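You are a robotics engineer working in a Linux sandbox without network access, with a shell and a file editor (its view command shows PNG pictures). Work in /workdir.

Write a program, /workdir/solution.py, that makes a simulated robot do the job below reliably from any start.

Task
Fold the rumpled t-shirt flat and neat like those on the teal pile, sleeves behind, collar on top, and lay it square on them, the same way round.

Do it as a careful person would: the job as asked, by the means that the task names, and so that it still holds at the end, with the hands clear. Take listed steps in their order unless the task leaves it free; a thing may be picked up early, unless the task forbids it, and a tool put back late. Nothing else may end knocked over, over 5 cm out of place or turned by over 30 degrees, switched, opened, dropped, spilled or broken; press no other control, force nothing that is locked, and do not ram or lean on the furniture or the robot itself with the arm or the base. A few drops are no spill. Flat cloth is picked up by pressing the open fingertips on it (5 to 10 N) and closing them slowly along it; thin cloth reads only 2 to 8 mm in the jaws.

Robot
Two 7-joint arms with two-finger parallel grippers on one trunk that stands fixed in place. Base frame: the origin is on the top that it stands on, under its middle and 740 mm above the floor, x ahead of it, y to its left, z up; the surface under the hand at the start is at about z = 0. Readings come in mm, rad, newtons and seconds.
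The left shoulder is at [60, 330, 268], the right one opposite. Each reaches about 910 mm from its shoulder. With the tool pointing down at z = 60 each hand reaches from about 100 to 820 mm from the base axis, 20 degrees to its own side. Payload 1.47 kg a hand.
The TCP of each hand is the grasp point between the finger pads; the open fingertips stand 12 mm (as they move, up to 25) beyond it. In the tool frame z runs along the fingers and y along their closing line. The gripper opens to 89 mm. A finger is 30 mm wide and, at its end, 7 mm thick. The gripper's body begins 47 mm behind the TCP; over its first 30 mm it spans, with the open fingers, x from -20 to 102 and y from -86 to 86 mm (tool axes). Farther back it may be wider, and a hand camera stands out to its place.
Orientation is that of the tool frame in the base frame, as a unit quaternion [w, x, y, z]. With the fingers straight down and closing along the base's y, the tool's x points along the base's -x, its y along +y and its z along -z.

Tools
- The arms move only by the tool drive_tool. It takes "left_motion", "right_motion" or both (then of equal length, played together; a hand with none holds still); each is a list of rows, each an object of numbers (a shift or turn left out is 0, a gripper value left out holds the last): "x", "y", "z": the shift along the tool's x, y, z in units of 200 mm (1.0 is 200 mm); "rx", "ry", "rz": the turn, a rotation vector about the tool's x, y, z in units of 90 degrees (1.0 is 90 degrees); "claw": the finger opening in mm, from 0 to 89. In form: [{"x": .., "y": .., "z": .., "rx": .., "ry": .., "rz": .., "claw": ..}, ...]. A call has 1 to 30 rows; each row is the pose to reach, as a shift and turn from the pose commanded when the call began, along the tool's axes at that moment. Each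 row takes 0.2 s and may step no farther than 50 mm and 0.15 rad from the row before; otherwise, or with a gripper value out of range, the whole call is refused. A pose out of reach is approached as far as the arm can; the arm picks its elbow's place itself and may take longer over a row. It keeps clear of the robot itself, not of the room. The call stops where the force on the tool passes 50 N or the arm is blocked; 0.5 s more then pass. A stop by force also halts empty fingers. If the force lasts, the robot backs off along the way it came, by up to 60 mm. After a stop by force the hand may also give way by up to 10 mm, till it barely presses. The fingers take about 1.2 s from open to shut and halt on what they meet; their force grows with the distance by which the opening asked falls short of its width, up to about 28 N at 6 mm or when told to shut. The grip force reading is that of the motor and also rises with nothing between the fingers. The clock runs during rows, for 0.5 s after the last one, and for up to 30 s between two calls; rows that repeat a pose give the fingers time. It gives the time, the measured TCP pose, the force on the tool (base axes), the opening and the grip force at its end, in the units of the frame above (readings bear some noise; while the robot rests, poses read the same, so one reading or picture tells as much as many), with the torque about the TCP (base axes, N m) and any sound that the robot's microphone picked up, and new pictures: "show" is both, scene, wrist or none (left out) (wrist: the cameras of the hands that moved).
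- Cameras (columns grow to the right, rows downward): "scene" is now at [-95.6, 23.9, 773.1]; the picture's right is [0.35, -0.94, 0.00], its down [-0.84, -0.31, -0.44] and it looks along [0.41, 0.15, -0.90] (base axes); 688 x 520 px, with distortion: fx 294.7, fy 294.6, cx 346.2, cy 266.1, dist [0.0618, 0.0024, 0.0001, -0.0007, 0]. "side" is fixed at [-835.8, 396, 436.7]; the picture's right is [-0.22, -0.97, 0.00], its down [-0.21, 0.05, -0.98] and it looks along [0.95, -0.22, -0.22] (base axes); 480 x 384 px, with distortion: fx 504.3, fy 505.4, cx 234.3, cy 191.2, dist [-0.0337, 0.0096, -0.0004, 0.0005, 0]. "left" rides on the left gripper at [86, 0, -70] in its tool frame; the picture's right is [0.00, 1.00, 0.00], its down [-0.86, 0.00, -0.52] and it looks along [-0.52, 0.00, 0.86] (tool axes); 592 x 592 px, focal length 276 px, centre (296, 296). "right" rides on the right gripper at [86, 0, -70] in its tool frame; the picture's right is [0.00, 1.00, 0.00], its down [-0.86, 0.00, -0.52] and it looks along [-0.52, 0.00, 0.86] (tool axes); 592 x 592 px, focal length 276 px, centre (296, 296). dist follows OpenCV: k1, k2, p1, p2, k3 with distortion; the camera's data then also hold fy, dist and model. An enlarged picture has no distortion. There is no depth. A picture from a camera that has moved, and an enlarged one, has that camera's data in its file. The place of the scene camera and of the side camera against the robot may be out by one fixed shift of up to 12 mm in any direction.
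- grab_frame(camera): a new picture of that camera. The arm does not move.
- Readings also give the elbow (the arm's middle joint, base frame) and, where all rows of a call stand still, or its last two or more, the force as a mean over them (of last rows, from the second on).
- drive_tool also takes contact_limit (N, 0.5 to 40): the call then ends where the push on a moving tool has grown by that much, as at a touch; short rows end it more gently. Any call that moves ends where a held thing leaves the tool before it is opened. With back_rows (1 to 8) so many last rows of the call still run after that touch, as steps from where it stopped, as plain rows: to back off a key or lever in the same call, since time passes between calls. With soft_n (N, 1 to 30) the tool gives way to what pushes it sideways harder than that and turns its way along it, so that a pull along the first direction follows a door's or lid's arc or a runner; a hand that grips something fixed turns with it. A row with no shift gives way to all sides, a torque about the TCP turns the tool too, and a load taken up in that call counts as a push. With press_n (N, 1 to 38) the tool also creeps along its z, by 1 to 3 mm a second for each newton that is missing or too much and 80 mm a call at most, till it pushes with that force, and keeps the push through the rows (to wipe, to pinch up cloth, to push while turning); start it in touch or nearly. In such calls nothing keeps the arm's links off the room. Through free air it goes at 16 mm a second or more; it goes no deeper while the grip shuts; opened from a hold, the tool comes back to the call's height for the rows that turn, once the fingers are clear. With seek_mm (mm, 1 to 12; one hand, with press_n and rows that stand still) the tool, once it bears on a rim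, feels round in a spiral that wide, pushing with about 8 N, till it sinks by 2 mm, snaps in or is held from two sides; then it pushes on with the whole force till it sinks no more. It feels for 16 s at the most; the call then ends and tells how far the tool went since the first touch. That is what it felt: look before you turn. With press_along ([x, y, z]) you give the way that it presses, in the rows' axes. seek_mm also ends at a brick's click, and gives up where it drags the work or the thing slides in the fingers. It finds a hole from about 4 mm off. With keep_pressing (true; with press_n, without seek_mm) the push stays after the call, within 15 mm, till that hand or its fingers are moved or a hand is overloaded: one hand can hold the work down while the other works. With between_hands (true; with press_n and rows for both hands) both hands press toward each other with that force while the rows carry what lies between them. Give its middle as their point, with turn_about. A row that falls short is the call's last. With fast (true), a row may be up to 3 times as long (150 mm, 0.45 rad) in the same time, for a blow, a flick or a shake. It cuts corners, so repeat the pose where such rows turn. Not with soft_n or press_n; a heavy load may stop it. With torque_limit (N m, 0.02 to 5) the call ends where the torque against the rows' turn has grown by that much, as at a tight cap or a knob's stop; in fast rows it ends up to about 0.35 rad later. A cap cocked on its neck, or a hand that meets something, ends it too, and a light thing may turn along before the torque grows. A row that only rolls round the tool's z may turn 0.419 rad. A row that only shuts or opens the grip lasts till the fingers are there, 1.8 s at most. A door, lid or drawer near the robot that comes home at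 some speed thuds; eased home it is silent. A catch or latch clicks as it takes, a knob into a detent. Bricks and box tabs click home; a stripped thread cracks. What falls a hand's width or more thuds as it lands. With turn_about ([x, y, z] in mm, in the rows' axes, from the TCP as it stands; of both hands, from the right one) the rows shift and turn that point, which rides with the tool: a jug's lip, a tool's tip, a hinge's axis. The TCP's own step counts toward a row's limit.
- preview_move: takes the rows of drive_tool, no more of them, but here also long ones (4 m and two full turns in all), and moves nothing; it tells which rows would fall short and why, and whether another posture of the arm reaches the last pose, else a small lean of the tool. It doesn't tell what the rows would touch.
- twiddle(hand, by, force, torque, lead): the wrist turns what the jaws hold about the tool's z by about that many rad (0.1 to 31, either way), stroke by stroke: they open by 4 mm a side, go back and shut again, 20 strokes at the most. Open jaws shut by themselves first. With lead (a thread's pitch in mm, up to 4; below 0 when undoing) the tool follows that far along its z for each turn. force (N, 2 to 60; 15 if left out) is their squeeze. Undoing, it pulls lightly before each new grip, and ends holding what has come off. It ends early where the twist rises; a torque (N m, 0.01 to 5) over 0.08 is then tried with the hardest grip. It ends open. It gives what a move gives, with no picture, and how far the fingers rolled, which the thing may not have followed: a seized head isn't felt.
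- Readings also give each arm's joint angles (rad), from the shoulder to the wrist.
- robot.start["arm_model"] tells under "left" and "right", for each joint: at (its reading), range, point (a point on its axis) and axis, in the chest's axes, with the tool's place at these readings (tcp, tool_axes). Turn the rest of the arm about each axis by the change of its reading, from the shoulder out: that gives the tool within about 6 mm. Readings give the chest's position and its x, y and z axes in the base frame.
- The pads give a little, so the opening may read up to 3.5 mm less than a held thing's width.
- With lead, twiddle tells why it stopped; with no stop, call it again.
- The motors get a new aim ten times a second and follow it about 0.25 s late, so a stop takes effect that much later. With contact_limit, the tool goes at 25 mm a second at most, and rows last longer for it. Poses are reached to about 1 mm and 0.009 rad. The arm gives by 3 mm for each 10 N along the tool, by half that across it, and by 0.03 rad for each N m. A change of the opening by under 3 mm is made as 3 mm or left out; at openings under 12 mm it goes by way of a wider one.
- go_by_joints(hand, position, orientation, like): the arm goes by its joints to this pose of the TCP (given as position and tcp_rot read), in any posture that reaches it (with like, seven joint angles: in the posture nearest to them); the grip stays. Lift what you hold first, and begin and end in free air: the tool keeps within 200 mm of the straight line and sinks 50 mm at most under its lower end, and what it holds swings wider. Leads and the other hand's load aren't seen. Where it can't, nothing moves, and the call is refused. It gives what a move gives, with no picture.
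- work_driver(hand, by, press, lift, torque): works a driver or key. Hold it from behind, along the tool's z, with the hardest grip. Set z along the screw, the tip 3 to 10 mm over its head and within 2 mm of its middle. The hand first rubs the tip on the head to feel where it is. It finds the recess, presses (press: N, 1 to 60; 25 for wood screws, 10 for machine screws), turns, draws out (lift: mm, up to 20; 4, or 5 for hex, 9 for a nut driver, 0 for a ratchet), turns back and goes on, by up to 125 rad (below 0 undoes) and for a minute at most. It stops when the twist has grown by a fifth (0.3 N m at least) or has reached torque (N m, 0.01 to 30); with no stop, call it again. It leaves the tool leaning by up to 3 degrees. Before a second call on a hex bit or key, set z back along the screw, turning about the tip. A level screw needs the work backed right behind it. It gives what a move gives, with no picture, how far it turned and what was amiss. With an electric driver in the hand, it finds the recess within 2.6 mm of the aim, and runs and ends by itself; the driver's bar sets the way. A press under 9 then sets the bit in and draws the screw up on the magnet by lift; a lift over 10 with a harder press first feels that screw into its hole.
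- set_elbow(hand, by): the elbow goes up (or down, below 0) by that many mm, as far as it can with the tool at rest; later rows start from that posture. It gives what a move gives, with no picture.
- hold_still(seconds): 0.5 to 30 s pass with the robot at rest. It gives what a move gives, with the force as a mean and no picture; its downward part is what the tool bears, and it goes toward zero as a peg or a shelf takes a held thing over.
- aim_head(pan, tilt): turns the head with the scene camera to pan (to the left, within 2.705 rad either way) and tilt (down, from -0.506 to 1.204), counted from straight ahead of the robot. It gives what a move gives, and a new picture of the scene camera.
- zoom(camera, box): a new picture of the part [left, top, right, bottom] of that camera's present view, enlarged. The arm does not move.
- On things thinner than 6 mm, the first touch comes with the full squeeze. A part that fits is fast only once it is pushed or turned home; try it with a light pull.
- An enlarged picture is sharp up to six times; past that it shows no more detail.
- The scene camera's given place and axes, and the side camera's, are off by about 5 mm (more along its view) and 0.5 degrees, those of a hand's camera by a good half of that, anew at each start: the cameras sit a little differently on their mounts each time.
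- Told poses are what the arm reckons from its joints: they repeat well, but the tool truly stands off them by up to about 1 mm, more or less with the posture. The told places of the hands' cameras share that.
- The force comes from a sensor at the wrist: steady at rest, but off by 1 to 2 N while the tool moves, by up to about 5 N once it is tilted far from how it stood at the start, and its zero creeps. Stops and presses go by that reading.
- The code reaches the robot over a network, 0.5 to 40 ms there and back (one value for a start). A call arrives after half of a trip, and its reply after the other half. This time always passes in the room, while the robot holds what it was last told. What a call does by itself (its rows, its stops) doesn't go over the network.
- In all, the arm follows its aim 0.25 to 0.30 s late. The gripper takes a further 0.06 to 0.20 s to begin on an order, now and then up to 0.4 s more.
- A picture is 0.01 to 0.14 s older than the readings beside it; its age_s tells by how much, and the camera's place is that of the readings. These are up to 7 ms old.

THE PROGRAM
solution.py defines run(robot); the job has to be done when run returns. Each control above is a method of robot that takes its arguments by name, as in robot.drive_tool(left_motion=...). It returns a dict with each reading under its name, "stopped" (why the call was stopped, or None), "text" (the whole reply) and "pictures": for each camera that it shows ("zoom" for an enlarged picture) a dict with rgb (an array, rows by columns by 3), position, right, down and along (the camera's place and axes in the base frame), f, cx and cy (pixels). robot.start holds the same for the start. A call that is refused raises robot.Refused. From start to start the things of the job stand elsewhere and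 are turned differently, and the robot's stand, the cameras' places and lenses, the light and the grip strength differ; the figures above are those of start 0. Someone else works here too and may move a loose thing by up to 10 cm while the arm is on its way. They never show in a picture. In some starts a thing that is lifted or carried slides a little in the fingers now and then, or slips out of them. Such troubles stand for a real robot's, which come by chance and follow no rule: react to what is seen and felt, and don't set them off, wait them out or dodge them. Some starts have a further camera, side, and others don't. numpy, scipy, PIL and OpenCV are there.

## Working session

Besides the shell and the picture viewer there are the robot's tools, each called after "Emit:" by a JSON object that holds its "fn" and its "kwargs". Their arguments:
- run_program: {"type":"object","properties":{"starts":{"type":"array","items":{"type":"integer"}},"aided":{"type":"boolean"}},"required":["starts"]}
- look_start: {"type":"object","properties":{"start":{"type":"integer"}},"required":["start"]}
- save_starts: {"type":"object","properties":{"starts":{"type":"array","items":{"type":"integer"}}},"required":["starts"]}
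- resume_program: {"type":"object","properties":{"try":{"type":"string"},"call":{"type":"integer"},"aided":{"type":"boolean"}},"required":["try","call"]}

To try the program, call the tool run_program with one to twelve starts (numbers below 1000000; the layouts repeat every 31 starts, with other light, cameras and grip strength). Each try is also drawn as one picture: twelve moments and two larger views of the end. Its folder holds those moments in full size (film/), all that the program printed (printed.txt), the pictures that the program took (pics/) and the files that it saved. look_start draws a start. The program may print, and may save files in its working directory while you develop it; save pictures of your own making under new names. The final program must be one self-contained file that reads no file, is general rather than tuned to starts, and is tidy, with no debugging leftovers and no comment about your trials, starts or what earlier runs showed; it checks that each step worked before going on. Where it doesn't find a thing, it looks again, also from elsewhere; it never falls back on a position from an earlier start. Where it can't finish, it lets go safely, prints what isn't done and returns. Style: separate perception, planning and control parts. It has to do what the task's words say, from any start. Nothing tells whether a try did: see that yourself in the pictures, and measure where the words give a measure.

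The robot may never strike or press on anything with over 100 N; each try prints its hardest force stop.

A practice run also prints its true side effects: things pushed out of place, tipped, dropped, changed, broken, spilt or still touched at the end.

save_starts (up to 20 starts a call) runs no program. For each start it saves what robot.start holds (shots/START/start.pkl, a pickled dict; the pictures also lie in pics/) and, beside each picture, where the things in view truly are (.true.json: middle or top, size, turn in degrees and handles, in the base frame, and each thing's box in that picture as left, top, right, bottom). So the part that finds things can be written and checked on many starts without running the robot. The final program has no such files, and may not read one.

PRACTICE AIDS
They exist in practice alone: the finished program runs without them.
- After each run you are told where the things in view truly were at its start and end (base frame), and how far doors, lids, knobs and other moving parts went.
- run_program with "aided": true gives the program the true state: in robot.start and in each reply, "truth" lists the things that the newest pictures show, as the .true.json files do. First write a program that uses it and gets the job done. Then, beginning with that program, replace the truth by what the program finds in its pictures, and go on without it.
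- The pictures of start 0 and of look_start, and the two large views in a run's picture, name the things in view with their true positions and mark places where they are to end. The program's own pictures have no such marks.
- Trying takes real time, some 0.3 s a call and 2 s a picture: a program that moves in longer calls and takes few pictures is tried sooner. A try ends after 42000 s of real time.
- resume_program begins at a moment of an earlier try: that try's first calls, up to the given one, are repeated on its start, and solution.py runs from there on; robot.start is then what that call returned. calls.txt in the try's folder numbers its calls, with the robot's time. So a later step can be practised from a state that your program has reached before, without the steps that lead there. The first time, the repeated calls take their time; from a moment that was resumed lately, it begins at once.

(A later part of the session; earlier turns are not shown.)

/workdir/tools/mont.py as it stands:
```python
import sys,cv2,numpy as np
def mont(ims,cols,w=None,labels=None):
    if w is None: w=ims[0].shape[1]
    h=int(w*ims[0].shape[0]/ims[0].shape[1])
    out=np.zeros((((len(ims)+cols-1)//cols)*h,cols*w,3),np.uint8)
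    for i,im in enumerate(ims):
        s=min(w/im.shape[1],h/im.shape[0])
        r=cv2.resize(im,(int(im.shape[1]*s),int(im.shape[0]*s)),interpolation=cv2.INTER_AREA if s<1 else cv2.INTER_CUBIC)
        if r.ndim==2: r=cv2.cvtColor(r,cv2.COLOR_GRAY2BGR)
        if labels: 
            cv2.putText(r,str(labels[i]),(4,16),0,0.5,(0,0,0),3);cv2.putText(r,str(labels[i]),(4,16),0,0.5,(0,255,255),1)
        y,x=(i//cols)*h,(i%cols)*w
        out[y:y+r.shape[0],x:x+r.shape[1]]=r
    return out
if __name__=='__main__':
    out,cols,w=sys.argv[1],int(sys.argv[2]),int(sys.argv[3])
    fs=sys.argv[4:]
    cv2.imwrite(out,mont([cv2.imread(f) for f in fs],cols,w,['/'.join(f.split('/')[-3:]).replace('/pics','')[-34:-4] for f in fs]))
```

View /workdir/start0/pics/000_scene.png

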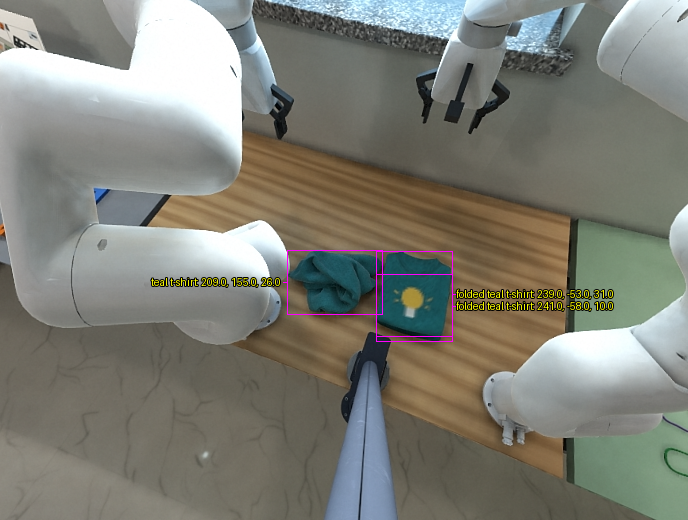

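```bash
cd /workdir; ls runs; ls runs/010_start28 runs/010_start1; cat runs/010_start28/log.txt | cut -c1-260; cat sim/mock.py | head -150
```

```text
002_start1
004_start7
005_start2
005_start4
005_start7
006_start7
007_start1
007_start104
007_start106
007_start11
007_start13
007_start2
007_start33
007_start42
007_start44
007_start7
007_start73
007_start75
008_start1
008_start11
008_start13
008_start19
008_start30
008_start38
008_start42
008_start44
008_start61
008_start7
008_start73
008_start75
009_start1
009_start11
009_start126
009_start13
009_start2
009_start20
009_start30
009_start33
009_start5
009_start64
009_start7
009_start95
010_start0
010_start1
010_start12
010_start13
010_start2
010_start22
010_start25
010_start28
010_start29
010_start3
010_start4
010_start7
runs/010_start1:
001_look.pkl
001_look.png
002_look.pkl
002_look.png
003_look.pkl
003_look.png
004_look.pkl
004_look.png
005_look.pkl
005_look.png
006_drawout_scene.pkl
006_drawout_scene.png
007_look.pkl
007_look.png
008_spread_scene.pkl
008_spread_scene.png
009_look.pkl
009_look.png
010_drawout_scene.pkl
010_drawout_scene.png
011_look.pkl
011_look.png
012_spread_scene.pkl
012_spread_scene.png
013_look.pkl
013_look.png
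014_pinched_left.pkl
014_pinched_left.png
015_pinched_right.pkl
015_pinched_right.png
016_halve_scene.pkl
016_halve_scene.png
017_halve_scene.pkl
017_halve_scene.png
018_halve_scene.pkl
018_halve_scene.png
019_halve_scene.pkl
019_halve_scene.png
020_halve_scene.pkl
020_halve_scene.png
021_look.pkl
021_look.png
022_look.pkl
022_look.png
023_look.pkl
023_look.png
024_look.pkl
024_look.png
025_pinched_left.pkl
025_pinched_left.png
026_pinched_right.pkl
026_pinched_right.png
027_stack_scene.pkl
027_stack_scene.png
028_held.pkl
028_held.png
029_stack_scene.pkl
029_stack_scene.png
030_held.pkl
030_held.png
031_stack_scene.pkl
031_stack_scene.png
032_held.pkl
032_held.png
033_stack_scene.pkl
033_stack_scene.png
034_held.pkl
034_held.png
035_stack_scene.pkl
035_stack_scene.png
036_held.pkl
036_held.png
037_stack_scene.pkl
037_stack_scene.png
038_held.pkl
038_held.png
039_look.pkl
039_look.png
040_final_scene.pkl
040_final_scene.png
calls.txt
film
film.png
log.txt
pics
printed.txt
solution.py

runs/010_start28:
001_look.pkl
001_look.png
002_look.pkl
002_look.png
003_look.pkl
003_look.png
004_look.pkl
004_look.png
005_look.pkl
005_look.png
006_drawout_scene.pkl
006_drawout_scene.png
007_look.pkl
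007_look.png
008_look.pkl
008_look.png
009_drawout_scene.pkl
009_drawout_scene.png
010_look.pkl
010_look.png
011_spread_scene.pkl
011_spread_scene.png
012_look.pkl
012_look.png
013_turnover_scene.pkl
013_turnover_scene.png
014_look.pkl
014_look.png
015_look.pkl
015_look.png
016_pinched_left.pkl
016_pinched_left.png
017_pinched_right.pkl
017_pinched_right.png
018_halve_scene.pkl
018_halve_scene.png
019_halve_scene.pkl
019_halve_scene.png
020_halve_scene.pkl
020_halve_scene.png
021_halve_scene.pkl
021_halve_scene.png
022_halve_scene.pkl
022_halve_scene.png
023_look.pkl
023_look.png
024_pinched_left.pkl
024_pinched_left.png
025_pinched_right.pkl
025_pinched_right.png
026_stack_scene.pkl
026_stack_scene.png
027_held.pkl
027_held.png
028_stack_scene.pkl
028_stack_scene.png
029_held.pkl
029_held.png
030_stack_scene.pkl
030_stack_scene.png
031_held.pkl
031_held.png
032_stack_scene.pkl
032_stack_scene.png
033_held.pkl
033_held.png
034_stack_scene.pkl
034_stack_scene.png
035_held.pkl
035_held.png
036_stack_scene.pkl
036_stack_scene.png
037_held.pkl
037_held.png
038_look.pkl
038_look.png
039_final_scene.pkl
039_final_scene.png
calls.txt
film
film.png
log.txt
pics
printed.txt
solution.py
[12s/29] pile (array([329.6, 219.7]), np.float64(179.1), [('left', 1), ('right', 1)]) [([328.0, 222.0, 31.0], 179.0), ([330.0, 232.0, 10.0], 176.0)]
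[20s/48] shirt at [252.  -8.] area 360 seen 1.00 len 271 neck [162.  -6.] -175 fit 6.7 up False prints [] hem [[205.0, -86.0], [188.0, 97.0]] fit 9.3
[20s/48]       truth {'own_corners': [[227.0, 18.0, 1.0], [242.0, -47.0, 1.0], [253.0, -88.0, 5.0], [200.0, 96.0, 1.0]], 'neck': [209.0, -104.0, 1.0], 'top_z': 73.0}
[20s/48]       cheat neck [ 215. -120.] -132 fit 12.1
[20s/49] ERRAND draw out ('right',) pinch [ 237. -123.    0.] -80 0 landing [332. 148. 545.] [ 332. -372.   25.] -90 {'right': 0}
[31s/216]    pinched l: [380. 400. 385.] o=88.8 F=[0.0, -0.2, -0.1] r: [ 238. -125.    3.] o=3.7 F=[-1.1, -1.4, 7.4]
[36s/338]    held l: [380. 400. 385.] o=88.8 F=[0.1, -0.2, 0.0] r: [330. 150. 542.] o=3.7 F=[0.2, -0.2, -0.8]
[36s/343]       truth {'own_corners': [[290.0, 211.0, 189.0], [296.0, 171.0, 225.0], [369.0, 168.0, 406.0], [242.0, 149.0, 330.0]], 'neck': [319.0, 175.0, 545.0], 'top_z': 591.0}
[36s/370]    held l: [380. 400. 385.] o=88.8 F=[0.1, 0.0, -0.2] r: [332. 147. 546.] o=3.7 F=[-0.2, -0.5, -0.9]
[42s/535]    held l: [380. 400. 385.] o=88.8 F=[0.1, -0.1, -0.1] r: [ 331. -372.   25.] o=3.7 F=[-0.1, 0.5, 0.2]
[46s/585]    ! right hand out of reach, approached as far as the arm can: row 1
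[50s/597] shirt at [ 324. -173.] area 529 seen 1.00 len 429 neck [243. -94.] 174 fit 5.2 up False prints [] hem [[333.0, -361.0], [253.0, -153.0]] fit 7.4
[50s/597]       truth {'own_corners': [[299.0, 46.0, 4.0], [309.0, -37.0, 2.0], [374.0, -215.0, 1.0], [253.0, -150.0, 1.0]], 'neck': [315.0, -345.0, 2.0], 'top_z': 58.0}
[50s/597]       cheat neck [ 323. -374.] -149 fit 11.2
[50s/599] ERRAND spread ('left', 'right') pinch [ 316. -173.    0.] 94 393 landing [ 458. -147.  325.] [ 168. -147.   25.] 90 {'left': 1, 'right': 1}
[61s/702]    stopped: stopped in row 8 (right hand): the held thing left the tool; the commanded pose is now the measured one
[61s/702]    pinched l: [304.  21.   2.] o=32.9 F=[0.2, 0.2, 1.6] r: [ 330. -366.    3.] o=33.6 F=[-0.5, 0.1, 0.3]
[61s/702] Trying again: a hand has no cloth
[69s/748] shirt at [ 325. -174.] area 529 seen 1.00 len 429 neck [244. -96.] 174 fit 5.3 up False prints [] hem [[331.0, -362.0], [254.0, -151.0]] fit 7.7
[69s/748]       truth {'own_corners': [[296.0, 48.0, 2.0], [309.0, -37.0, 2.0], [374.0, -215.0, 1.0], [253.0, -150.0, 1.0]], 'neck': [315.0, -345.0, 3.0], 'top_z': 57.0}
[69s/748]       cheat neck [ 304. -336.] -150 fit 11.3
[69s/749] ERRAND draw out ('right',) pinch [ 328. -370.    0.] -97 0 landing [332. 148. 545.] [ 332. -372.   25.] -90 {'right': 0}
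[79s/873]    pinched l: [380. 400. 385.] o=32.4 F=[0.1, 0.0, 0.0] r: [ 329. -367.    3.] o=3.7 F=[-2.4, 1.6, 7.5]
[83s/997]    ! right hand out of reach, approached as far as the arm can: row 1
[86s/1091]    ! right hand out of reach, approached as far as the arm can: row 1
[88s/1173]    held l: [380. 400. 385.] o=32.4 F=[0.0, 0.1, 0.1] r: [331. 149. 543.] o=3.7 F=[0.1, -0.6, -0.8]
[88s/1179]       truth {'own_corners': [[272.0, 275.0, 179.0], [331.0, 227.0, 209.0], [372.0, 182.0, 402.0], [277.0, 158.0, 315.0]], 'neck': [323.0, 170.0, 541.0], 'top_z': 586.0}
[89s/1207]    held l: [380. 400. 385.] o=32.4 F=[0.0, 0.0, 0.2] r: [332. 148. 545.] o=3.7 F=[0.3, -0.3, -0.7]
[95s/1456]    held l: [380. 400. 385.] o=32.4 F=[0.0, 0.1, 0.0] r: [ 332. -371.   25.] o=3.7 F=[-0.3, 0.4, 0.1]
[103s/1554] shirt at [ 321. -163.] area 554 seen 1.00 len 462 neck [241. -98.] -175 fit 5.0 up False prints [] hem [[367.0, 7.0], [366.0, -313.0]] fit 7.4
[103s/1554]       truth {'own_corners': [[269.0, 72.0, 5.0], [342.0, -12.0, 2.0], [372.0, -210.0, 1.0], [261.0, -129.0, 1.0]], 'neck': [326.0, -347.0, 2.0], 'top_z': 50.0}
[103s/1554]       cheat neck [ 313. -335.] -153 fit 11.1
[103s/1555] ERRAND spread ('left', 'right') pinch [ 306. -163.    0.] 98 427 landing [ 458. -147.  325.] [ 168. -147.   25.] 90 {'left': 1, 'right': 1}
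[120s/1888]    pinched l: [278.  48.   2.] o=3.9 F=[1.3, 0.2, 6.1] r: [ 336. -372.    3.] o=3.9 F=[0.2, 1.2, 6.2]
[124s/2018]    held l: [457.  66. 322.] o=3.9 F=[0.0, 0.1, -0.4] r: [ 458. -362.  323.] o=3.9 F=[-0.3, 0.8, -0.2]
[127s/2094]    stopped: stopped in row 10 (left hand): the force on the tool changed by as much as was asked; the commanded pose now lies on the row's line, as far along as the tool got
[128s/2115]    held l: [456.  95. 321.] o=3.9 F=[0.0, -1.4, -0.1] r: [ 458. -393.  322.] o=3.9 F=[-0.2, 2.0, -0.2]
[129s/2156]       truth {'own_corners': [[456.0, 120.0, 324.0], [468.0, -59.0, 97.0], [467.0, -352.0, 152.0], [425.0, -164.0, 157.0]], 'neck': [456.0, -367.0, 316.0], 'top_z': 354.0}
[130s/2185]    held l: [458.  97. 325.] o=3.9 F=[0.1, -1.4, -0.2] r: [ 458. -392.  325.] o=3.9 F=[-0.1, 2.0, -0.3]
[133s/2266]    held l: [168. 100.  40.] o=3.9 F=[0.4, -1.5, -0.2] r: [ 166. -391.   42.] o=3.9 F=[0.0, 2.7, 0.5]
[134s/2321]    held l: [169.  96.  25.] o=3.9 F=[0.2, -1.2, -0.2] r: [ 168. -392.   25.] o=3.9 F=[-0.4, 2.8, 0.3]
[146s/2395] shirt at [ 250. -135.] area 833 seen 1.00 len 507 neck [ 138. -262.] -169 fit 6.9 up False prints [] hem [[153.0, 90.0], [349.0, -58.0]] fit 5.0
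[146s/2395]       truth {'own_corners': [[145.0, 121.0, 2.0], [361.0, -49.0, 2.0], [309.0, -354.0, 1.0], [257.0, -150.0, 1.0]], 'neck': [162.0, -341.0, 22.0], 'top_z': 35.0}
[146s/2395]       cheat neck [ 151. -315.] -162 fit 8.0
[146s/2395]       cheat hem [[153.0, 90.0], [349.0, -58.0]] 5.0
[146s/2396] ERRAND turn over ('left', 'right') pinch [251.  16.   0.] 143 246 landing [ 458. -147.  417.] [ 168. -147.   25.] 90 {'left': 1, 'right': 1}
[162s/2618]    pinched l: [151.  89.   6.] o=4.8 F=[-0.6, -0.8, 7.4] r: [349. -56.   2.] o=3.7 F=[-2.1, -0.9, 9.2]
[166s/2774]    held l: [457. -24. 414.] o=4.4 F=[0.3, 0.0, -0.8] r: [ 459. -273.  412.] o=3.7 F=[-0.2, 0.4, -0.1]
[168s/2826]    stopped: stopped in row 5 (left hand): the force on the tool changed by as much as was asked; the commanded pose now lies on the row's line, as far along as the tool got
[169s/2848]    held l: [456. -14. 414.] o=4.4 F=[-0.1, -0.8, -0.2] r: [ 459. -281.  412.] o=3.7 F=[0.0, 1.0, -0.3]
[169s/2853]       truth {'own_corners': [[463.0, 14.0, 413.0], [459.0, -286.0, 415.0], [471.0, -328.0, 89.0], [432.0, 3.0, 105.0]], 'neck': [465.0, -179.0, 41.0], 'top_z': 433.0}
[170s/2895]    held l: [458. -14. 417.] o=4.4 F=[-0.4, -1.3, 0.4] r: [ 459. -280.  418.] o=3.7 F=[-0.1, 1.5, -0.4]
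[173s/2988]    held l: [169. -12.  97.] o=4.4 F=[0.2, -1.1, 0.1] r: [ 169. -282.   97.] o=3.7 F=[-0.2, 2.9, 0.3]
[174s/3025]    held l: [167. -14.  25.] o=3.9 F=[0.5, -0.9, -0.1] r: [ 168. -281.   25.] o=3.7 F=[-0.2, 2.3, 0.6]
[188s/3132] shirt at [ 287. -173.] area 995 seen 1.00 len 408 neck [433. -99.] 21 fit 5.7 up True prints [[-102.0, -28.0]] hem [[138.0, -295.0], [148.0, -42.0]] fit 4.6
[188s/3132]       truth {'own_corners': [[189.0, 8.0, 17.0], [173.0, -282.0, 17.0], [364.0, -346.0, 7.0], [344.0, -21.0, 1.0]], 'neck': [437.0, -200.0, 16.0], 'top_z': 35.0}
[188s/3132]       cheat neck [ 448. -186.] 1 fit 6.3
[188s/3135] ERRAND halve ('left', 'right') pinch [ 404. -178.    0.] 87 231 landing [ 423. -186.  385.] [ 385. -186.   12.] 90 {'left': 0, 'right': 1}
[207s/3357]    pinched l: [410. -64.   3.] o=3.2 F=[-1.1, 0.0, 6.7] r: [ 399. -293.    2.] o=3.2 F=[-1.8, -1.2, 9.0]
[211s/3477]    held l: [421. -71. 381.] o=3.2 F=[-0.2, 0.0, -0.1] r: [ 423. -302.  382.] o=2.8 F=[-0.2, -0.1, -0.1]
[211s/3483]       truth {'own_corners': [[384.0, -15.0, 24.0], [391.0, -310.0, 37.0], [408.0, -331.0, 315.0], [453.0, 2.0, 326.0]], 'neck': [470.0, -189.0, 319.0], 'top_z': 401.0}
[212s/3506]    held l: [423. -71. 385.] o=3.2 F=[0.2, -0.1, -0.2] r: [ 423. -302.  386.] o=2.8 F=[0.0, -0.1, -0.2]
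[212s/3510]       truth {'own_corners': [[389.0, -14.0, 28.0], [393.0, -308.0, 39.0], [408.0, -331.0, 319.0], [455.0, 2.0, 330.0]], 'neck': [470.0, -189.0, 323.0], 'top_z': 404.0}
[213s/3535]    held l: [413. -71. 371.] o=3.2 F=[-0.1, 0.1, -0.2] r: [ 412. -301.  369.] o=2.8 F=[-0.2, 0.1, -0.2]
[213s/3541]       truth {'own_corners': [[399.0, -8.0, 13.0], [388.0, -303.0, 23.0], [401.0, -332.0, 303.0], [435.0, 8.0, 316.0]], 'neck': [460.0, -188.0, 307.0], 'top_z': 388.0}
[216s/3655]    held l: [187. -70. 191.] o=3.2 F=[0.2, 0.2, 0.0] r: [ 187. -303.  191.] o=2.8 F=[-0.1, 1.4, 0.5]
[216s/3661]       truth {'own_corners': [[403.0, -9.0, 2.0], [393.0, -294.0, 2.0], [170.0, -325.0, 122.0], [174.0, -4.0, 124.0]], 'neck': [235.0, -191.0, 133.0], 'top_z': 204.0}
[219s/3798]    held l: [385. -71.  11.] o=3.2 F=[0.0, 0.0, 0.6] r: [ 387. -302.   13.] o=2.8 F=[-0.2, 0.5, 1.0]
[219s/3805]       truth {'own_corners': [[411.0, -7.0, 2.0], [404.0, -296.0, 2.0], [333.0, -350.0, 12.0], [325.0, -5.0, 1.0]], 'neck': [362.0, -188.0, 6.0], 'top_z': 51.0}
[230s/3916]    HALVED z 1 site [ 313. -186.] 0 prints [array([-21.,  20.])] extent [ -93. -180.] [133. 200.]
[230s/3916]       local neck [50. -3.] corners [[101.0, 177.0], [97.0, -107.0], [18.0, -169.0], [12.0, 181.0]]
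[230s/3918]    stack planned True
[230s/3918] ERRAND stack ('left', 'right') pinch [318. -71.   0.] 180 142 landing [337. 120. 427.] [337. 120.  50.] -1 {'left': 1, 'right': 0}
[248s/4125]    pinched l: [254. -74.   6.] o=3.7 F=[-0.4, -1.0, 6.7] r: [385. -69.   8.] o=6.9 F=[-1.0, 1.1, 8.6]
[255s/4381]    ! left hand out of reach, approached as far as the arm can: row 1
[258s/4477]    ! left hand out of reach, approached as far as the arm can: row 1
[261s/4615]    ! right hand out of reach, approached as far as the arm can: row 1
[261s/4615]    held l: [408. 118. 427.] o=2.8 F=[-0.3, 0.0, -0.1] r: [266. 121. 427.] o=6.0 F=[0.4, -0.5, 0.1]
[262s/4672]       truth {'own_corners': [[211.0, 100.0, 401.0], [249.0, 132.0, 192.0], [362.0, 144.0, 92.0], [307.0, 99.0, 351.0]], 'neck': [272.0, 135.0, 308.0], 'top_z': 448.0}
[264s/4741]    ! right hand out of reach, approached as far as the arm can: row 1
[264s/4741]    held l: [408. 118. 427.] o=2.8 F=[-0.2, 0.0, -0.2] r: [266. 121. 427.] o=6.0 F=[0.4, -0.4, 0.1]
[264s/4747]       truth {'own_corners': [[211.0, 100.0, 400.0], [250.0, 131.0, 191.0], [363.0, 144.0, 92.0], [307.0, 99.0, 351.0]], 'neck': [272.0, 134.0, 307.0], 'top_z': 448.0}
[267s/4845]    ! right hand out of reach, approached as far as the arm can: row 1
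[267s/4845]    held l: [408. 143. 402.] o=2.8 F=[0.0, 0.2, -0.2] r: [266. 145. 402.] o=6.0 F=[0.5, -0.5, 0.1]
[267s/4853]       truth {'own_corners': [[211.0, 124.0, 376.0], [250.0, 157.0, 166.0], [364.0, 170.0, 67.0], [307.0, 123.0, 326.0]], 'neck': [272.0, 159.0, 282.0], 'top_z': 423.0}
[271s/5006]    ! right hand out of reach, approached as far as the arm can: row 1
[271s/5006]    held l: [411. 327. 227.] o=2.3 F=[0.0, -0.1, -0.1] r: [269. 329. 228.] o=6.0 F=[0.4, -0.9, -0.1]
[271s/5012]       truth {'own_corners': [[217.0, 314.0, 193.0], [257.0, 282.0, 43.0], [365.0, 178.0, 49.0], [308.0, 314.0, 144.0]], 'neck': [280.0, 346.0, 111.0], 'top_z': 251.0}
[273s/5150]    held l: [411. 219. 147.] o=2.3 F=[0.5, 0.1, 0.3] r: [269. 220. 147.] o=5.3 F=[0.5, -0.9, 0.0]
[273s/5159]       truth {'own_corners': [[222.0, 200.0, 110.0], [257.0, 282.0, 43.0], [364.0, 177.0, 48.0], [301.0, 211.0, 64.0]], 'neck': [283.0, 317.0, 80.0], 'top_z': 169.0}
[275s/5271]    held l: [408. 118.  50.] o=2.3 F=[0.2, 0.0, 0.1] r: [265. 120.  50.] o=5.3 F=[0.7, -1.2, 1.7]
[275s/5279]       truth {'own_corners': [[217.0, 142.0, 16.0], [257.0, 281.0, 43.0], [363.0, 175.0, 43.0], [299.0, 177.0, 53.0]], 'neck': [277.0, 235.0, 58.0], 'top_z': 94.0}
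[288s/5418] STACKED ['it sticks out over the pile', 'its front is not on top in the middle'] {'name': 'teal t-shirt', 'centre': [334.0, 197.0, 55.0], 'corners': [[216.0, 115.0, 24.0], [389.0, 94.0, 58.0], [430.0, 284.0, 65.0], [256.0, 312.0, 53.0]], 'top_z': 9
[288s/5418]    local corners [[112.0, 106.0], [-61.0, 125.0], [-99.0, -66.0], [75.0, -91.0]] neck [ 53. -16.]
[288s/5418] The shirt has to be folded again: it sticks out over the pile and its front is not on top in the middle
[288s/5421]       truth {'own_corners': [[216.0, 141.0, 19.0], [257.0, 281.0, 43.0], [363.0, 175.0, 43.0], [298.0, 177.0, 51.0]], 'neck': [277.0, 237.0, 57.0], 'top_z': 93.0}
[288s/5421] The shirt lies folded on the pile.
"""Local stand-in for the robot: own cloth model, own kinematics, crude pictures."""
import numpy as np, cv2, pickle, json, sys, os, copy
from scipy.spatial.transform import Rotation as Rot
sys.path[:0]=['/workdir/sim','/workdir/tools']
from cloth import Cloth
from geo import project
from mont import mont
_g={}; exec(open('/workdir/exp/lib0.py').read(),_g); exec(open('/workdir/exp/kin.py').read(),_g)
Kin,q2R,R2q,Rz,Ry,V=[_g[k] for k in('Kin','q2R','R2q','Rz','Ry','V')]
HANDS=('left','right')
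EDGE={**{i:500 for i in range(31)},**{i:650 for i in(0,1,7,19,26)},**{i:450 for i in(3,4,5,6,12,14,18,22)},21:480,20:400}
YMID={**{i:-150 for i in range(31)},0:180,1:0,2:100,3:-50,4:50,7:60,8:-200,9:-200,11:190,13:190,15:-200,18:-170,19:-60,20:180,22:-100,23:-200,26:170,28:10,30:190,5:-90,6:-100,10:-100,12:-150,14:-150,16:-100,17:-100,21:-120,24:-100,25:-100,27:-150,29:-120}
class Refused(Exception): pass
def tipz(w): return np.interp(w,[0,40,60,89],[25,24,21,12])
def rv(R): return cv2.Rodrigues(R)[0].ravel()
def vr(w): return cv2.Rodrigues(np.asarray(w,float))[0]
def segdist(a,b,c,d):
    t=np.linspace(0,1,9)[:,None]; return np.linalg.norm((a+(b-a)*t)[:,None]-(c+(d-c)*t)[None],axis=2).min()
class Hand: pass
class Mock:
    Refused=Refused
    def __init__(s,start=0,film=None,aided=False,state=None,slips=0,**ck):
        s.rng=np.random.default_rng(start); L=s.L=start%31; s.aided=aided; s.slips=slips
        st=pickle.load(open(f'/workdir/shots/{L}/start.pkl','rb')); s.st=st
        tr=json.load(open(f'/workdir/shots/{L}/pics/000_scene.true.json'))['things']
        for c in ('left','right','side'):
            f=f'/workdir/shots/{L}/pics/000_{c}.true.json'
            if os.path.exists(f): tr+=json.load(open(f))['things']
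        pl=[t for t in tr if t['name'].startswith('folded')]; pl=max(pl,key=lambda t:t['centre'][2]) if pl else dict(centre=[130,500,31],yaw=90)
        s.pile=V(*pl['centre'][:2],0); s.pileR=Rz(pl['yaw']); s.sh0=[t for t in tr if t['name']=='teal t-shirt'][0]
        s.edge=EDGE[L]; s.ymid=YMID[L]; s.c=Cloth(**ck); s.c.K[10]=s.edge; s.t=0.; s.still=0; s.head=list(st['head pan, tilt']); s.h={}; s.warned=set()
        for h in HANDS:
            H=s.h[h]=Hand(); H.k=Kin(st,h); H.q=np.array(st[h+'_joint angles']); H.p,H.R=H.k.fk(H.q)[:2]; H.cp,H.cR=H.p.copy(),H.R.copy()
            H.w=H.wt=88.8; H.weff=88.8; H.held=None; H.trap=None; H.wstop=0; H.F=np.zeros(3); H.press=False; H.lift=0.; H.name=h
        s.film=[]; s.filmdt=film; s.nextf=0; s.tag=''; s.calls=0; s.lost=None
        if state is None: s.crumple()
        else: s.c.X[:]=state(s.c) if callable(state) else state; s.c.P[:]=s.c.X
        s.t=0.; s.start=s.reply(cams=('scene','left','right')); s.start['arm_model']=st['arm_model']
    def crumple(s):
        c=s.c; f=f'/workdir/sim/cache/cr{int(s.rng.integers(12))}_{c.n}.npy'; os.makedirs('/workdir/sim/cache',exist_ok=True)
        if not os.path.exists(f):
            e=c.K[10]; c.K[10]=1e4; i=c.at(s.rng.uniform(-120,120),s.rng.uniform(60,330)); c.W[i]=0
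            if s.rng.random()<.5: c.X[:,0]*=-1; c.P[:]=c.X
            for u,n in((V(0,0,250),170),(V(*s.rng.normal(0,40,2),-250),150)):
                c.U[i,:3]=u*c.dt
                for k in range(n): c.run(20)
            c.W[:]=1
            for k in range(200): c.run(20)
            np.save(f,c.X); c.K[10]=e
        X=np.load(f); X[:,:2]-=X[:,:2].mean(0); X[:,:3]=X[:,:3]@Rz(s.rng.uniform(0,360)).T; X[:,:2]+=s.sh0['centre'][:2]
        for k in range(60):
            d=(X[:,:3]-s.pile)@s.pileR
            if not((abs(d[:,0])<98)&(abs(d[:,1])<118)).any() and X[:,0].max()<s.edge: break
            X[:,1]+=4*np.sign(s.sh0['centre'][1]-s.pile[1]); X[:,0]-=4*(X[:,0].max()>=s.edge)
        c.X[:]=X; c.P[:]=X
    def warn(s,key,msg):
        if (key,s.calls) not in s.warned: s.warned.add((key,s.calls)); print(f'   MOCK t={s.t:.1f} {msg}')
    def ground(s,p):
        d=(p-s.pile)@s.pileR
        return 42. if abs(d[0])<97 and abs(d[1])<117 else (0. if p[0]<s.edge else -500.)
    def box(s,k,c0,c1,R,half,mu,r):
        B=s.c.BX[8*k:8*k+8]; B[0,:3]=c0; B[1:4,:3]=R.T; B[4,:3]=half; B[5,:3]=(c1-c0)/20; B[6,:3]=[(np.linalg.norm(half)+r+1)**2,mu,r]
    def tick(s,goal):
        c=s.c; X=c.X[:,:3]; k=1; act=False; s.box(0,s.pile+V(0,0,10),s.pile+V(0,0,10),s.pileR,V(89,109,26),0.6,8.0)
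        for h,H in s.h.items():
            p0,R0,w0,e0=H.p,H.R,H.w,H.weff; gp,gR=goal.get(h,(H.cp,H.cR))
            H.w=w0+np.clip(max(H.wt,H.wstop)-w0,-.75,.75)
            H.ap=getattr(H,'ap',p0); H.ap=H.ap+(gp-H.ap)*0.09; H.R=R0@vr(rv(R0.T@gR)*0.09); H.p=H.ap.copy(); R=H.R
            tips=[H.p+R@V(x,y*(H.w/2+3.5),tipz(H.w)) for x in(-15,15) for y in(-1,1)]
            gap=min(t[2]-s.ground(t)-3 for t in tips)
            if H.press: H.lift+=np.clip(-gap-H.lift,-.25,5)
            else: H.lift=max(0,-gap) if H.lift>=0 else min(H.lift,-gap) if False else max(0,-gap)
            H.p=H.p+V(0,0,H.lift); H.F=V(0,0,7. if H.press else max(0,-gap)*3.3); gap+=H.lift
            if H.F[2]>25: s.warn(h+'F',f'{h} presses {H.F[2]:.0f} N')
            if np.abs(X-H.p).max(1).min()>110 and H.held is None: H.weff=H.w; H.trap=None; continue
            if np.abs(H.p-p0).max()>.01 or np.abs(R-R0).max()>1e-4 or H.w!=w0: act=True
            Lc=(X-p0)@R0; tz=tipz(w0)
            if H.held is not None:
                if H.w>=H.wa and H.w>w0 or (H.w==H.wt and H.w>12 and H.w>H.wstop+1): s.drop(H)
                else:
                    f=np.clip(H.w/H.wa,.55,1); H.weff=H.wa*f; c.U[H.held,:3]=((H.loc*[1,f,1])@R.T+H.p-X[H.held])/20
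            else:
                H.weff=H.w; closing=H.w<w0 and H.wt<20
                if H.trap is not None and (gap>5 or not closing): c.W[H.trap]=1; H.trap=None
                if gap<5 and H.trap is None and (closing or H.w==w0):
                    H.trap=np.nonzero((abs(Lc[:,0])<17)&(abs(abs(Lc[:,1])-w0/2-3.5)<5)&(Lc[:,2]>tz-14)&(Lc[:,2]<tz+25)&(c.W>0))[0]; c.W[H.trap]=0; H.ts=np.sign(Lc[H.trap,1])
                if H.trap is not None:
                    u=(H.p-p0)+H.ts[:,None]*R[:,1]*(H.w-w0)/2; u[:,2]=0; c.U[H.trap,:3]=u/20
                if closing:
                    m=(abs(Lc[:,0])<17)&(abs(Lc[:,1])<w0/2+1)&(Lc[:,2]>-28)&(Lc[:,2]<tz+1+3*(gap<5))
                    if gap<5: c.P[m&(c.W>0),2]-=np.maximum(0,1-(Lc[m&(c.W>0),1]/(w0/2))**2).astype(np.float32)*0.03
                    if m.sum()>1:
                        q=Lc[m][:,[0,2]]; col=(np.linalg.norm(q[:,None]-q[None],axis=2)<3.6).sum(1); n=np.percentile(col,90)
                        if H.w<=n*5.0+5:
                            if H.trap is not None: c.W[H.trap]=1; m[H.trap]=True; H.trap=None
                            H.held=np.nonzero(m)[0]; H.loc=Lc[H.held]; H.wa=H.w; H.wstop=min(1.3+0.13*m.sum(),H.w); c.W[H.held]=0; c.U[H.held]=0
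            for y in(-1,1):
                cut=0 if gap>14 else 0
                top=-30; a=p0+R0@V(0,y*(e0/2+3.5),(tz+top)/2); b=H.p+R@V(0,y*(H.weff/2+3.5),(tipz(H.w)+top)/2)
                s.box(k,a,b,R,V(14,2.5,(tipz(H.w)-top)/2-1),0.4,3.2); k+=1
            s.box(k,p0+R0@V(0,0,-100),H.p+R@V(0,0,-100),R,V(16,50,55),0.3,6.); k+=1
        c.nb=k; A,B=s.h['left'],s.h['right']
        if A.held is not None and B.held is not None and round(s.t*100)%5==0: s.tension=s.pull(A,B)
        if A.held is not None and B.held is not None:
            T=getattr(s,'tension',0); u=(B.p-A.p)/np.linalg.norm(B.p-A.p); A.F=A.F+u*T; B.F=B.F-u*T
            if T>24: s.warn('slip','overstretched, slips'); s.drop(A); s.lost='left'; s.tension=0
        else: s.tension=0
        for H in (A,B):
            if H.held is not None and H.p[2]>120 and s.slips and s.rng.random()<s.slips*0.01: s.warn('slip',H.name+' slips by chance'); s.drop(H); s.lost=H.name
        if act or s.still<25:
            X0=X.copy(); c.run(20); s.still=0 if act or np.percentile(np.abs(X-X0).max(1),99)>0.04 else s.still+1
        s.t+=0.01
        if s.filmdt and s.t>=s.nextf and s.still<25: s.nextf=s.t+s.filmdt; s.shot()
    def pull(s,A,B):
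        c=s.c; best=0
        a,b=c.R[A.held,:2][:,None],c.R[B.held,:2][None]; g=np.linalg.norm(a-b,axis=2)
        for sx in(-1,1):
            pit=np.array([163*sx,247.])
            for u,v in((a,b),(b,a)):
                via=(u[...,0]*sx>170)&((pit-u)[...,0]*(v-u)[...,1]*sx>(pit-u)[...,1]*(v-u)[...,0]*sx)&(v[...,1]<240)
                g=np.where(via,np.linalg.norm(u-pit,axis=2)+np.linalg.norm(v-pit,axis=2),g)
        d=np.linalg.norm(c.X[A.held,:3][:,None]-c.X[B.held,:3][None],axis=2)
        return max(0,np.percentile(d-g,97))*0.8
    def drop(s,H): s.c.W[H.held]=1; H.held=None; H.wstop=0; s.still=0
    def links(s,H):
        p,R,P,A=H.k.fk(H.q); w=H.p-H.R[:,2]*150
        return [(V(*P[0][:2],0),P[0],55),(P[0],P[2],48),(P[2],P[3],48),(P[3],P[4],42),(P[4],P[6],42),(w,H.p-H.R[:,2]*95,42),(H.p+H.R@V(0,-35,-75),H.p+H.R@V(0,35,-75),28),(H.p+H.R@V(60,0,-100),H.p+H.R@V(88,0,-80),16),(H.p+H.R@V(-45,0,-130),H.p+H.R@V(-45,0,-100),20)]
    def check(s):
        Ls={h:s.links(H) for h,H in s.h.items()}
        d=min(segdist(a[0],a[1],b[0],b[1])-a[2]-b[2] for a in Ls['left'] for b in Ls['right'])
        if d<5: s.warn('arms',f'arms too near {d:.0f}')
        for h,H in s.h.items():
            x=min(l[1][0] for l in Ls[h][1:3])
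            if s.edge<600 and x<-85: s.warn(h+'elbow',f'{h} elbow back {x:.0f}')
            d=min(segdist(a[0],a[1],V(0,0,0),V(-150,0,780))-a[2]-25 for a in Ls[h][2:])
            if d<5: s.warn(h+'pole',f'{h} near pole {d:.0f}')
            d=min(segdist(a[0],a[1],*Ls[h][0][:2])-a[2]-55 for a in Ls[h][4:])
            if d<5: s.warn(h+'base',f'{h} near own base {d:.0f}')
            for l in Ls[h][4:]:
                for e in l[:2]:
                    if e[2]-l[2]<s.ground(e): s.warn(h+'low',f'{h} body on ground at {e.round()}')
                    if s.edge>600 and e[0]+l[2]>(590 if e[2]<330 else 640): s.warn(h+'wall',f'{h} at wall {e.round()}')
    def solve(s,H,p,R,note=None):
        q,e=H.k.ik(p,R,H.q,it=25,swivel=H.q[2]*0.9)
        if e>2 and note is not None: note.append(f'{H.name} hand out of reach by {e:.0f}'); s.warn(H.name+'reach',f'{H.name} out of reach {e:.0f} at {p.round()} q={q.round(2)}')
        H.q=q; return (p,R) if e<=2 else H.k.fk(q)[:2]
    def glide(s,goal,n):
        a={h:(s.h[h].cp,s.h[h].cR,rv(s.h[h].cR.T@goal[h][1])) for h in goal}
        for i in range(1,n+1):
            for h in goal: s.h[h].cp=a[h][0]+(goal[h][0]-a[h][0])*i/n; s.h[h].cR=a[h][1]@vr(a[h][2]*i/n)
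```

```bash
cd /workdir; for r in 002_start1 004_start7 005_start7 006_start7 007_start1 008_start1 009_start1 010_start1; do echo == $r; tail -n 2 runs/$r/calls.txt | cut -c1-150; stat -c '%y' runs/$r/solution.py runs/$r/calls.txt runs/$r/film.png 2>/dev/null; tail -n 2 runs/$r/printed.txt | cut -c1-160; done; sed -n 150,270p sim/mock.py
```

```text
== 002_start1
== 004_start7
15 15.2 s aim_head
16 15.2 s grab_frame
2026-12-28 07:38:29.777505179 +0000
1970-01-01 00:00:00.000000000 +0000
1970-01-01 00:00:00.000000000 +0000
   truth {'centre': [213.0, 123.0, 26.0], 'corners': [[301.0, 21.0, 7.0], [260.0, 228.0, 8.0], [107.0, 171.0, 5.0], [142.0, 52.0, 31.0]], 'top_z': 73.0, 'own_co
   truth {'centre': [213.0, 123.0, 26.0], 'corners': [[301.0, 21.0, 7.0], [260.0, 228.0, 8.0], [107.0, 171.0, 5.0], [142.0, 52.0, 31.0]], 'top_z': 73.0, 'own_co
== 005_start7
15 17.5 s hold_still
16 17.5 s grab_frame
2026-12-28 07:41:41.714222097 +0000
1970-01-01 00:00:00.000000000 +0000
1970-01-01 00:00:00.000000000 +0000
head pan, tilt: [-0.002, 0.801]
   truth {'centre': [312.0, 55.0, 464.0], 'corners': [[391.0, 62.0, 498.0], [278.0, 122.0, 471.0], [226.0, -2.0, 339.0], [362.0, -7.0, 432.0]], 'top_z': 565.0, 
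== 006_start7
18 21.1 s grab_frame
19 21.1 s grab_frame
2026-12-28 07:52:19.082382464 +0000
1970-01-01 00:00:00.000000000 +0000
1970-01-01 00:00:00.000000000 +0000
   truth {'centre': [312.0, 55.0, 464.0], 'corners': [[391.0, 62.0, 498.0], [278.0, 122.0, 471.0], [226.0, -2.0, 339.0], [362.0, -7.0, 432.0]], 'top_z': 565.0, 
   truth {'centre': [312.0, 55.0, 464.0], 'corners': [[391.0, 62.0, 498.0], [278.0, 122.0, 471.0], [226.0, -2.0, 339.0], [362.0, -7.0, 432.0]], 'top_z': 565.0, 
== 007_start1
41 48.5 s grab_frame
42 48.6 s grab_frame
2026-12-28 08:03:24.916783020 +0000
1970-01-01 00:00:00.000000000 +0000
1970-01-01 00:00:00.000000000 +0000
== 008_start1
35 52.9 s grab_frame
36 53.0 s grab_frame
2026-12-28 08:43:18.944661309 +0000
1970-01-01 00:00:00.000000000 +0000
1970-01-01 00:00:00.000000000 +0000
== 009_start1
37 76.1 s drive_tool
38 78.9 s drive_tool
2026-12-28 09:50:32.499746283 +0000
1970-01-01 00:00:00.000000000 +0000
1970-01-01 00:00:00.000000000 +0000
== 010_start1
197 300.8 s grab_frame
198 300.9 s zoom
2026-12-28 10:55:06.522570679 +0000
1970-01-01 00:00:00.000000000 +0000
1970-01-01 00:00:00.000000000 +0000
[301s/5039]       truth {'own_corners': [[377.0, -194.0, 43.0], [363.0, -264.0, 43.0], [312.0, -218.0, 43.0], [289.0, -228.0, 56.0]], 'neck': [378.0, -190.0, 58
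[301s/5039] The shirt lies folded on the pile.
            for h in goal: s.h[h].cp=a[h][0]+(goal[h][0]-a[h][0])*i/n; s.h[h].cR=a[h][1]@vr(a[h][2]*i/n)
            s.tick({})
    def drive_tool(s,left_motion=None,right_motion=None,show='none',press_n=None,contact_limit=None,fast=False):
        s.calls+=1; M={h:m for h,m in zip(HANDS,(left_motion,right_motion)) if m}; n={len(m) for m in M.values()}
        if len(n)!=1 or not 0<min(n)<=30: raise Refused('row counts')
        json.dumps(M); G={}; note=[]; stopped=None; s.lost=None; f=3 if fast else 1
        for h,m in M.items():
            H=s.h[h]; G[h]=[]; pp,pR=H.cp,H.cR
            for i,r in enumerate(m):
                p=H.cp+H.cR@V(*[r.get(k,0) for k in'xyz'])*200; R=H.cR@vr(V(*[r.get(k,0) for k in('rx','ry','rz')])*np.pi/2); w=rv(pR.T@R)
                roll=np.linalg.norm(p-pp)<.5 and np.hypot(w[0],w[1])<.005
                if np.linalg.norm(p-pp)>50.01*f or np.linalg.norm(w)>(0.419 if roll else 0.1501)*f or not 0<=r.get('claw',0)<=89: raise Refused(f'row {i+1} steps farther than a row can')
                G[h].append((p,R,r.get('claw'),np.linalg.norm(p-pp)<.01 and np.linalg.norm(w)<1e-4,np.linalg.norm(p-pp))); pp,pR=p,R
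            H.press=bool(press_n)
        for i in range(min(n)):
            goal={}; k=20; F0={h:s.h[h].F.copy() for h in G}
            for h in G:
                H=s.h[h]; p,R,cl,only,d=G[h][i]; q0=H.q; goal[h]=s.solve(H,p,R,note); k=max(k,int(np.abs(H.q-q0).max()/0.012),int(d/.25) if contact_limit else 0)
                if cl is not None:
                    H.wt=cl
                    if only: k=max(k,min(180,int(abs(max(cl,H.wstop)-H.w)/.75)+15))
            s.glide(goal,k); s.check()
            if s.lost: stopped=f'stopped in row {i+1} ({s.lost} hand): the held thing left the tool'; break
            if contact_limit and any(np.linalg.norm(s.h[h].F)>contact_limit for h in G): stopped='stopped: contact limit'; break
        for _ in range(50): s.tick({})
        for h in G:
            H=s.h[h]
            if H.press: H.press=False; H.cp=H.p-V(0,0,2); H.ap=H.cp.copy()
        r=s.reply(cams={'scene':['scene'],'wrist':list(M),'both':['scene',*M]}.get(show,())); r['stopped']=stopped; r['text']='\n'.join(note); return r
    def go_by_joints(s,hand,position,orientation,like=None):
        s.calls+=1; H=s.h[hand]; q,e=H.k.ik(V(*position),q2R(orientation),like,swivel=like[2] if like else 0)
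        if e>2: raise Refused('no posture')
        q0=H.q; n=int(np.abs(q-q0).max()/0.22)+2
        for i in range(1,n+1): H.q=q0+(q-q0)*i/n; s.glide({hand:H.k.fk(H.q)[:2]},20); s.check()
        for _ in range(50): s.tick({})
        return s.reply()
    def set_elbow(s,hand,by):
        H=s.h[hand]; H.q=H.k.ik(H.cp,H.cR,H.q,swivel=0)[0]; return s.hold_still(1)
    def hold_still(s,seconds):
        for _ in range(int(seconds*100)): s.tick({})
        return s.reply()
    def aim_head(s,pan,tilt):
        if abs(pan)>2.705 or not -.506<=tilt<=1.204: raise Refused('head')
        s.head=[pan,tilt]; s.hold_still(0.7); return s.reply(cams=['scene'])
    def grab_frame(s,camera): return s.reply(cams=[camera])
    def zoom(s,camera,box):
        c=s.cam(camera); k=688/(box[2]-box[0]); c.pop('dist',None); c.update(f=c['f']*k,cx=(c['cx']-box[0])*k,cy=(c['cy']-box[1])*k,size=(688,int((box[3]-box[1])*k))); c.pop('fy',None)
        r=s.reply(); r['pictures']={'zoom':s.render(c)}; return r
    def cam(s,n):
        if n=='scene':
            c={k:v for k,v in s.st['pictures']['scene'].items() if k!='rgb'}; R=Rz(np.degrees(s.head[0]))@Ry(np.degrees(s.head[1]))
            c.update(position=V(-160,0,857.2)+R@V(105.8,0,25.1),right=-R[:,1],down=-R[:,2],along=R[:,0],size=(688,520)); c.pop('dist',None); c['dist']=[0,0,0,0,0]; return c
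        H=s.h[n]; a=np.radians(31.2)
        return dict(position=H.p+H.R@V(86,0,-70),right=H.R[:,1],down=H.R@V(-np.cos(a),0,-np.sin(a)),along=H.R@V(-np.sin(a),0,np.cos(a)),f=276.,cx=296.,cy=296.,size=(592,592),own=n)
    def reply(s,cams=()):
        r={'stopped':None,'text':'','t':round(s.t,1),'chest position':s.st['chest position'],'chest axes':s.st['chest axes'],'head pan, tilt':list(s.head)}
        for h,H in s.h.items():
            r.update({h+'_position':H.p.round(1).tolist(),h+'_tcp_rot':R2q(H.R),h+'_contact_force':(H.F+s.rng.normal(0,.25,3)).round(1).tolist(),h+'_opening':round(float(H.w),1),h+'_finger_force':0.,h+'_joint angles':H.q.round(3).tolist(),h+'_elbow':H.k.fk(H.q)[2][3].round(1).tolist()})
        r['pictures']={n:s.render(s.cam(n)) for n in cams}
        if s.aided and cams: r['truth']=[s.truth()]
        return r
    def pt(s,a,l): return s.c.X[s.c.at(a,l),:3].astype(float)
    def truth(s):
        X=s.c.X[:,:3]
        return dict(name='teal t-shirt',centre=X.mean(0).round().tolist(),own_corners=[s.pt(*p).round().tolist() for p in((-160,0),(160,0),(263,297),(-263,297))],neck=s.pt(0,397).round().tolist(),top_z=round(float(X[:,2].max())),lies_open=0)
    def render(s,cam,debug=False):
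        W,Hh=cam.pop('size'); own=cam.pop('own',None); c=s.c; o=np.array(cam['position'],float); al=np.array(cam['along'])
        u,v=np.meshgrid((np.arange(0,W,2,dtype=np.float32)+1-cam['cx'])/cam['f'],(np.arange(0,Hh,2,dtype=np.float32)+1-cam['cy'])/cam['f'])
        d=[u*cam['right'][i]+v*cam['down'][i]+al[i] for i in range(3)]; t=np.where(d[2]<-1e-3,-o[2]/np.minimum(d[2],-1e-3),1e5); x,y=o[0]+t*d[0],o[1]+t*d[1]
        im=np.empty(u.shape+(3,),np.uint8); im[:]=(128,124,112); on=(x<s.edge)&(x>s.edge-700); im[on&(y>s.ymid)]=(95,120,85); im[on&(y<=s.ymid)]=(110,110,110)
        m=on&(abs(y-s.ymid)<600); im[m]=(1+.08*np.sin(x[m]/9))[:,None]*[150,110,60]; im=cv2.resize(im,(W,Hh))
        X=c.X[:,:3].astype(float); T=c.tri; N=np.cross(X[T[:,1]]-X[T[:,0]],X[T[:,2]]-X[T[:,0]]); N/=np.linalg.norm(N,axis=1)[:,None]+1e-9; ctr=X[T].mean(1)
        front=((o-ctr)*N).sum(1)>0; N*=np.where(front,1,-1)[:,None]; r=c.R[T].mean(1); col=np.tile(V(22,112,115),(len(T),1))
        if debug: col[~front]=(60,90,170); col[abs(r[:,0])>165]+=(110,30,0); col[r[:,1]<10]=(240,240,240); col[(r[:,1]>375)&(abs(r[:,0])<60)]=(230,60,60)
        col[front&(np.hypot(r[:,0],r[:,1]-272)<29)]=(215,175,45); col[front&(abs(r[:,0])<12)&(abs(r[:,1]-230)<14)]=(205,205,200)
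        col*=(0.72+0.28*(N@V(-.4,.3,.87)))[:,None]
        if debug: col*=(0.75+0.25*np.clip(ctr[:,2]/30,0,1.3))[:,None]
        polys=[X[T]]; cols=[col]; dep=[(ctr-o)@al]
        def quads(Q,colr,bias=0):
            Q=np.array(Q,float)
            for ix in([0,1,2],[0,2,3]): polys.append(Q[:,ix]); cols.append(np.broadcast_to(np.array(colr,float),(len(Q),3))); dep.append((Q.mean(1)-o)@al+bias)
        def cuboid(p,R,h,colr):
            sg=np.array([(-1,-1),(1,-1),(1,1),(-1,1)]); quads([(np.insert(sg,k,e,axis=1)*h)@R.T+p for k in range(3) for e in(-1,1)],colr)
        gx,gy=np.meshgrid(np.linspace(-94.5,94.5,22),np.linspace(-114.5,114.5,26),indexing='ij'); gy=gy-np.clip(1-(gx/56)**2,0,1)*15*(gy>100)*(gy-100)/14.5-np.clip(abs(gx)-56,0,99)*.36*(gy>100)*(gy-100)/14.5
        for z in(8,20,31,42):
            G=np.stack([-gx,-gy,np.full_like(gx,z)],-1)*[-1,-1,1]@s.pileR.T+s.pile; Q=np.stack([G[:-1,:-1],G[1:,:-1],G[1:,1:],G[:-1,1:]],2).reshape(-1,4,3); l=(Q.mean(1)-s.pile)@s.pileR
            cc=np.tile(V(20,100,103)*(1 if z==42 else .6),(len(Q),1)); cc[np.hypot(l[:,0],l[:,1]+25)<29]=(200,165,40); cc[(abs(l[:,0])<12)&(abs(l[:,1]+67)<14)]=(195,195,190)
            k=(z==42)|(abs(l[:,0])>75)|(abs(l[:,1])>85); quads(Q[k],cc[k],6)
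        balls=[]
        for h,H in s.h.items():
            for y in(-1,1):
                cuboid(H.p+H.R@V(0,y*(H.w/2+3.5),(tipz(H.w)-25)/2),H.R,V(13,3.5,(tipz(H.w)+25)/2),(25,25,25))
                balls+=[(H.p+H.R@(V(0,y*(H.w/2+9),-20)*(1-f)+V(0,y*35,-55)*f),10,(25,25,25)) for f in np.linspace(0,1,5)]
            if own==h: cuboid(H.p+H.R@V(0,0,-75),H.R,V(20,55,20),(170,165,160))
            for i,(a,b,r) in enumerate(s.links(H)):
                if (own==h and i>4) or (debug and i<5): continue
                balls+=[(a+(b-a)*f,r*(.4 if debug else 1),(25,25,25) if i>6 else (215,215,220)) for f in np.linspace(0,1,int(np.linalg.norm(b-a)/18)+2)]
        balls+=[(V(-140*f,0,730*f),16,(50,55,70)) for f in np.linspace(0,1,40)]*(not debug)+[(V(x,0,70),30,(25,25,30)) for x in(0,25,50)]
        Pq=np.concatenate(polys); cols=np.clip(np.concatenate(cols),0,255).tolist(); dep=np.concatenate(dep); uv=project(cam,Pq)-.5; ok=(((Pq-o)@al).min(1)>15)&(abs(uv).max((1,2))<4000); uv=np.round(np.clip(uv,-5000,5000)*8).astype(np.int32)
        bp=np.array([b[0] for b in balls]); bd=(bp-o)@al; bu=project(cam,bp); n=len(dep); ok=np.r_[ok,(bd>np.array([b[1] for b in balls])*1.2)&(abs(bu).max(1)<3000)]; alld=np.r_[dep,bd]
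        for i in np.argsort(-alld):
            if not ok[i]: continue
            if i<n: cv2.fillConvexPoly(im,uv[i],cols[i],8,3)
            else: b=balls[i-n]; cv2.circle(im,(int(bu[i-n][0]),int(bu[i-n][1])),int(cam['f']*b[1]/bd[i-n]),b[2],-1)
        cam={k:(np.asarray(v).tolist() if isinstance(v,np.ndarray) else v) for k,v in cam.items()}; cam['rgb']=im
        if not debug: cam['rgb']=cv2.add(cv2.GaussianBlur(im,(3,3),0.6),s.rng.integers(0,5,im.shape,dtype=np.uint8))
        return cam
    def view(s,eye,at,f=520,size=(400,330)):
        al=(at-eye)/np.linalg.norm(at-eye); r=np.cross(al,V(0,0,1)); r/=np.linalg.norm(r)
        return s.render(dict(position=eye,right=r,down=np.cross(al,r),along=al,f=f,cx=size[0]/2,cy=size[1]/2,size=size),True)['rgb'][...,::-1].copy()
    def shot(s,tag=None,top=False):
        X=s.c.X[:,:3]; m=(X.min(0)+X.max(0)).astype(float)/2; e=max(330,np.ptp(X,axis=0).max()*1.15)
        s.film.append((s.view(m+(V(-1,0,1500) if top else V(*getattr(s,'eye',(-900,-800,800)))),m,f=330*1480/e),f'{s.t:.1f} {tag or s.tag}'))
    def save(s,path,cols=5,w=400): cv2.imwrite(path,mont([f[0] for f in s.film],cols,w,[f[1] for f in s.film]))
    def score(s):
        X=s.c.X[:,:3].astype(float); d=(X-s.pile)@s.pileR; lo,hi=d.min(0),d.max(0); n=(s.pt(0,397)-s.pile)@s.pileR
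        return dict(x=(round(lo[0]+94.5),round(hi[0]-94.5)),y=(round(lo[1]+114.5),round(hi[1]-114.5)),z=(round(lo[2]),round(hi[2])),neck=n.round().tolist())tail: cannot open 'runs/002_start1/calls.txt' for reading: No such file or directory
tail: cannot open 'runs/002_start1/printed.txt' for reading: No such file or directory
```

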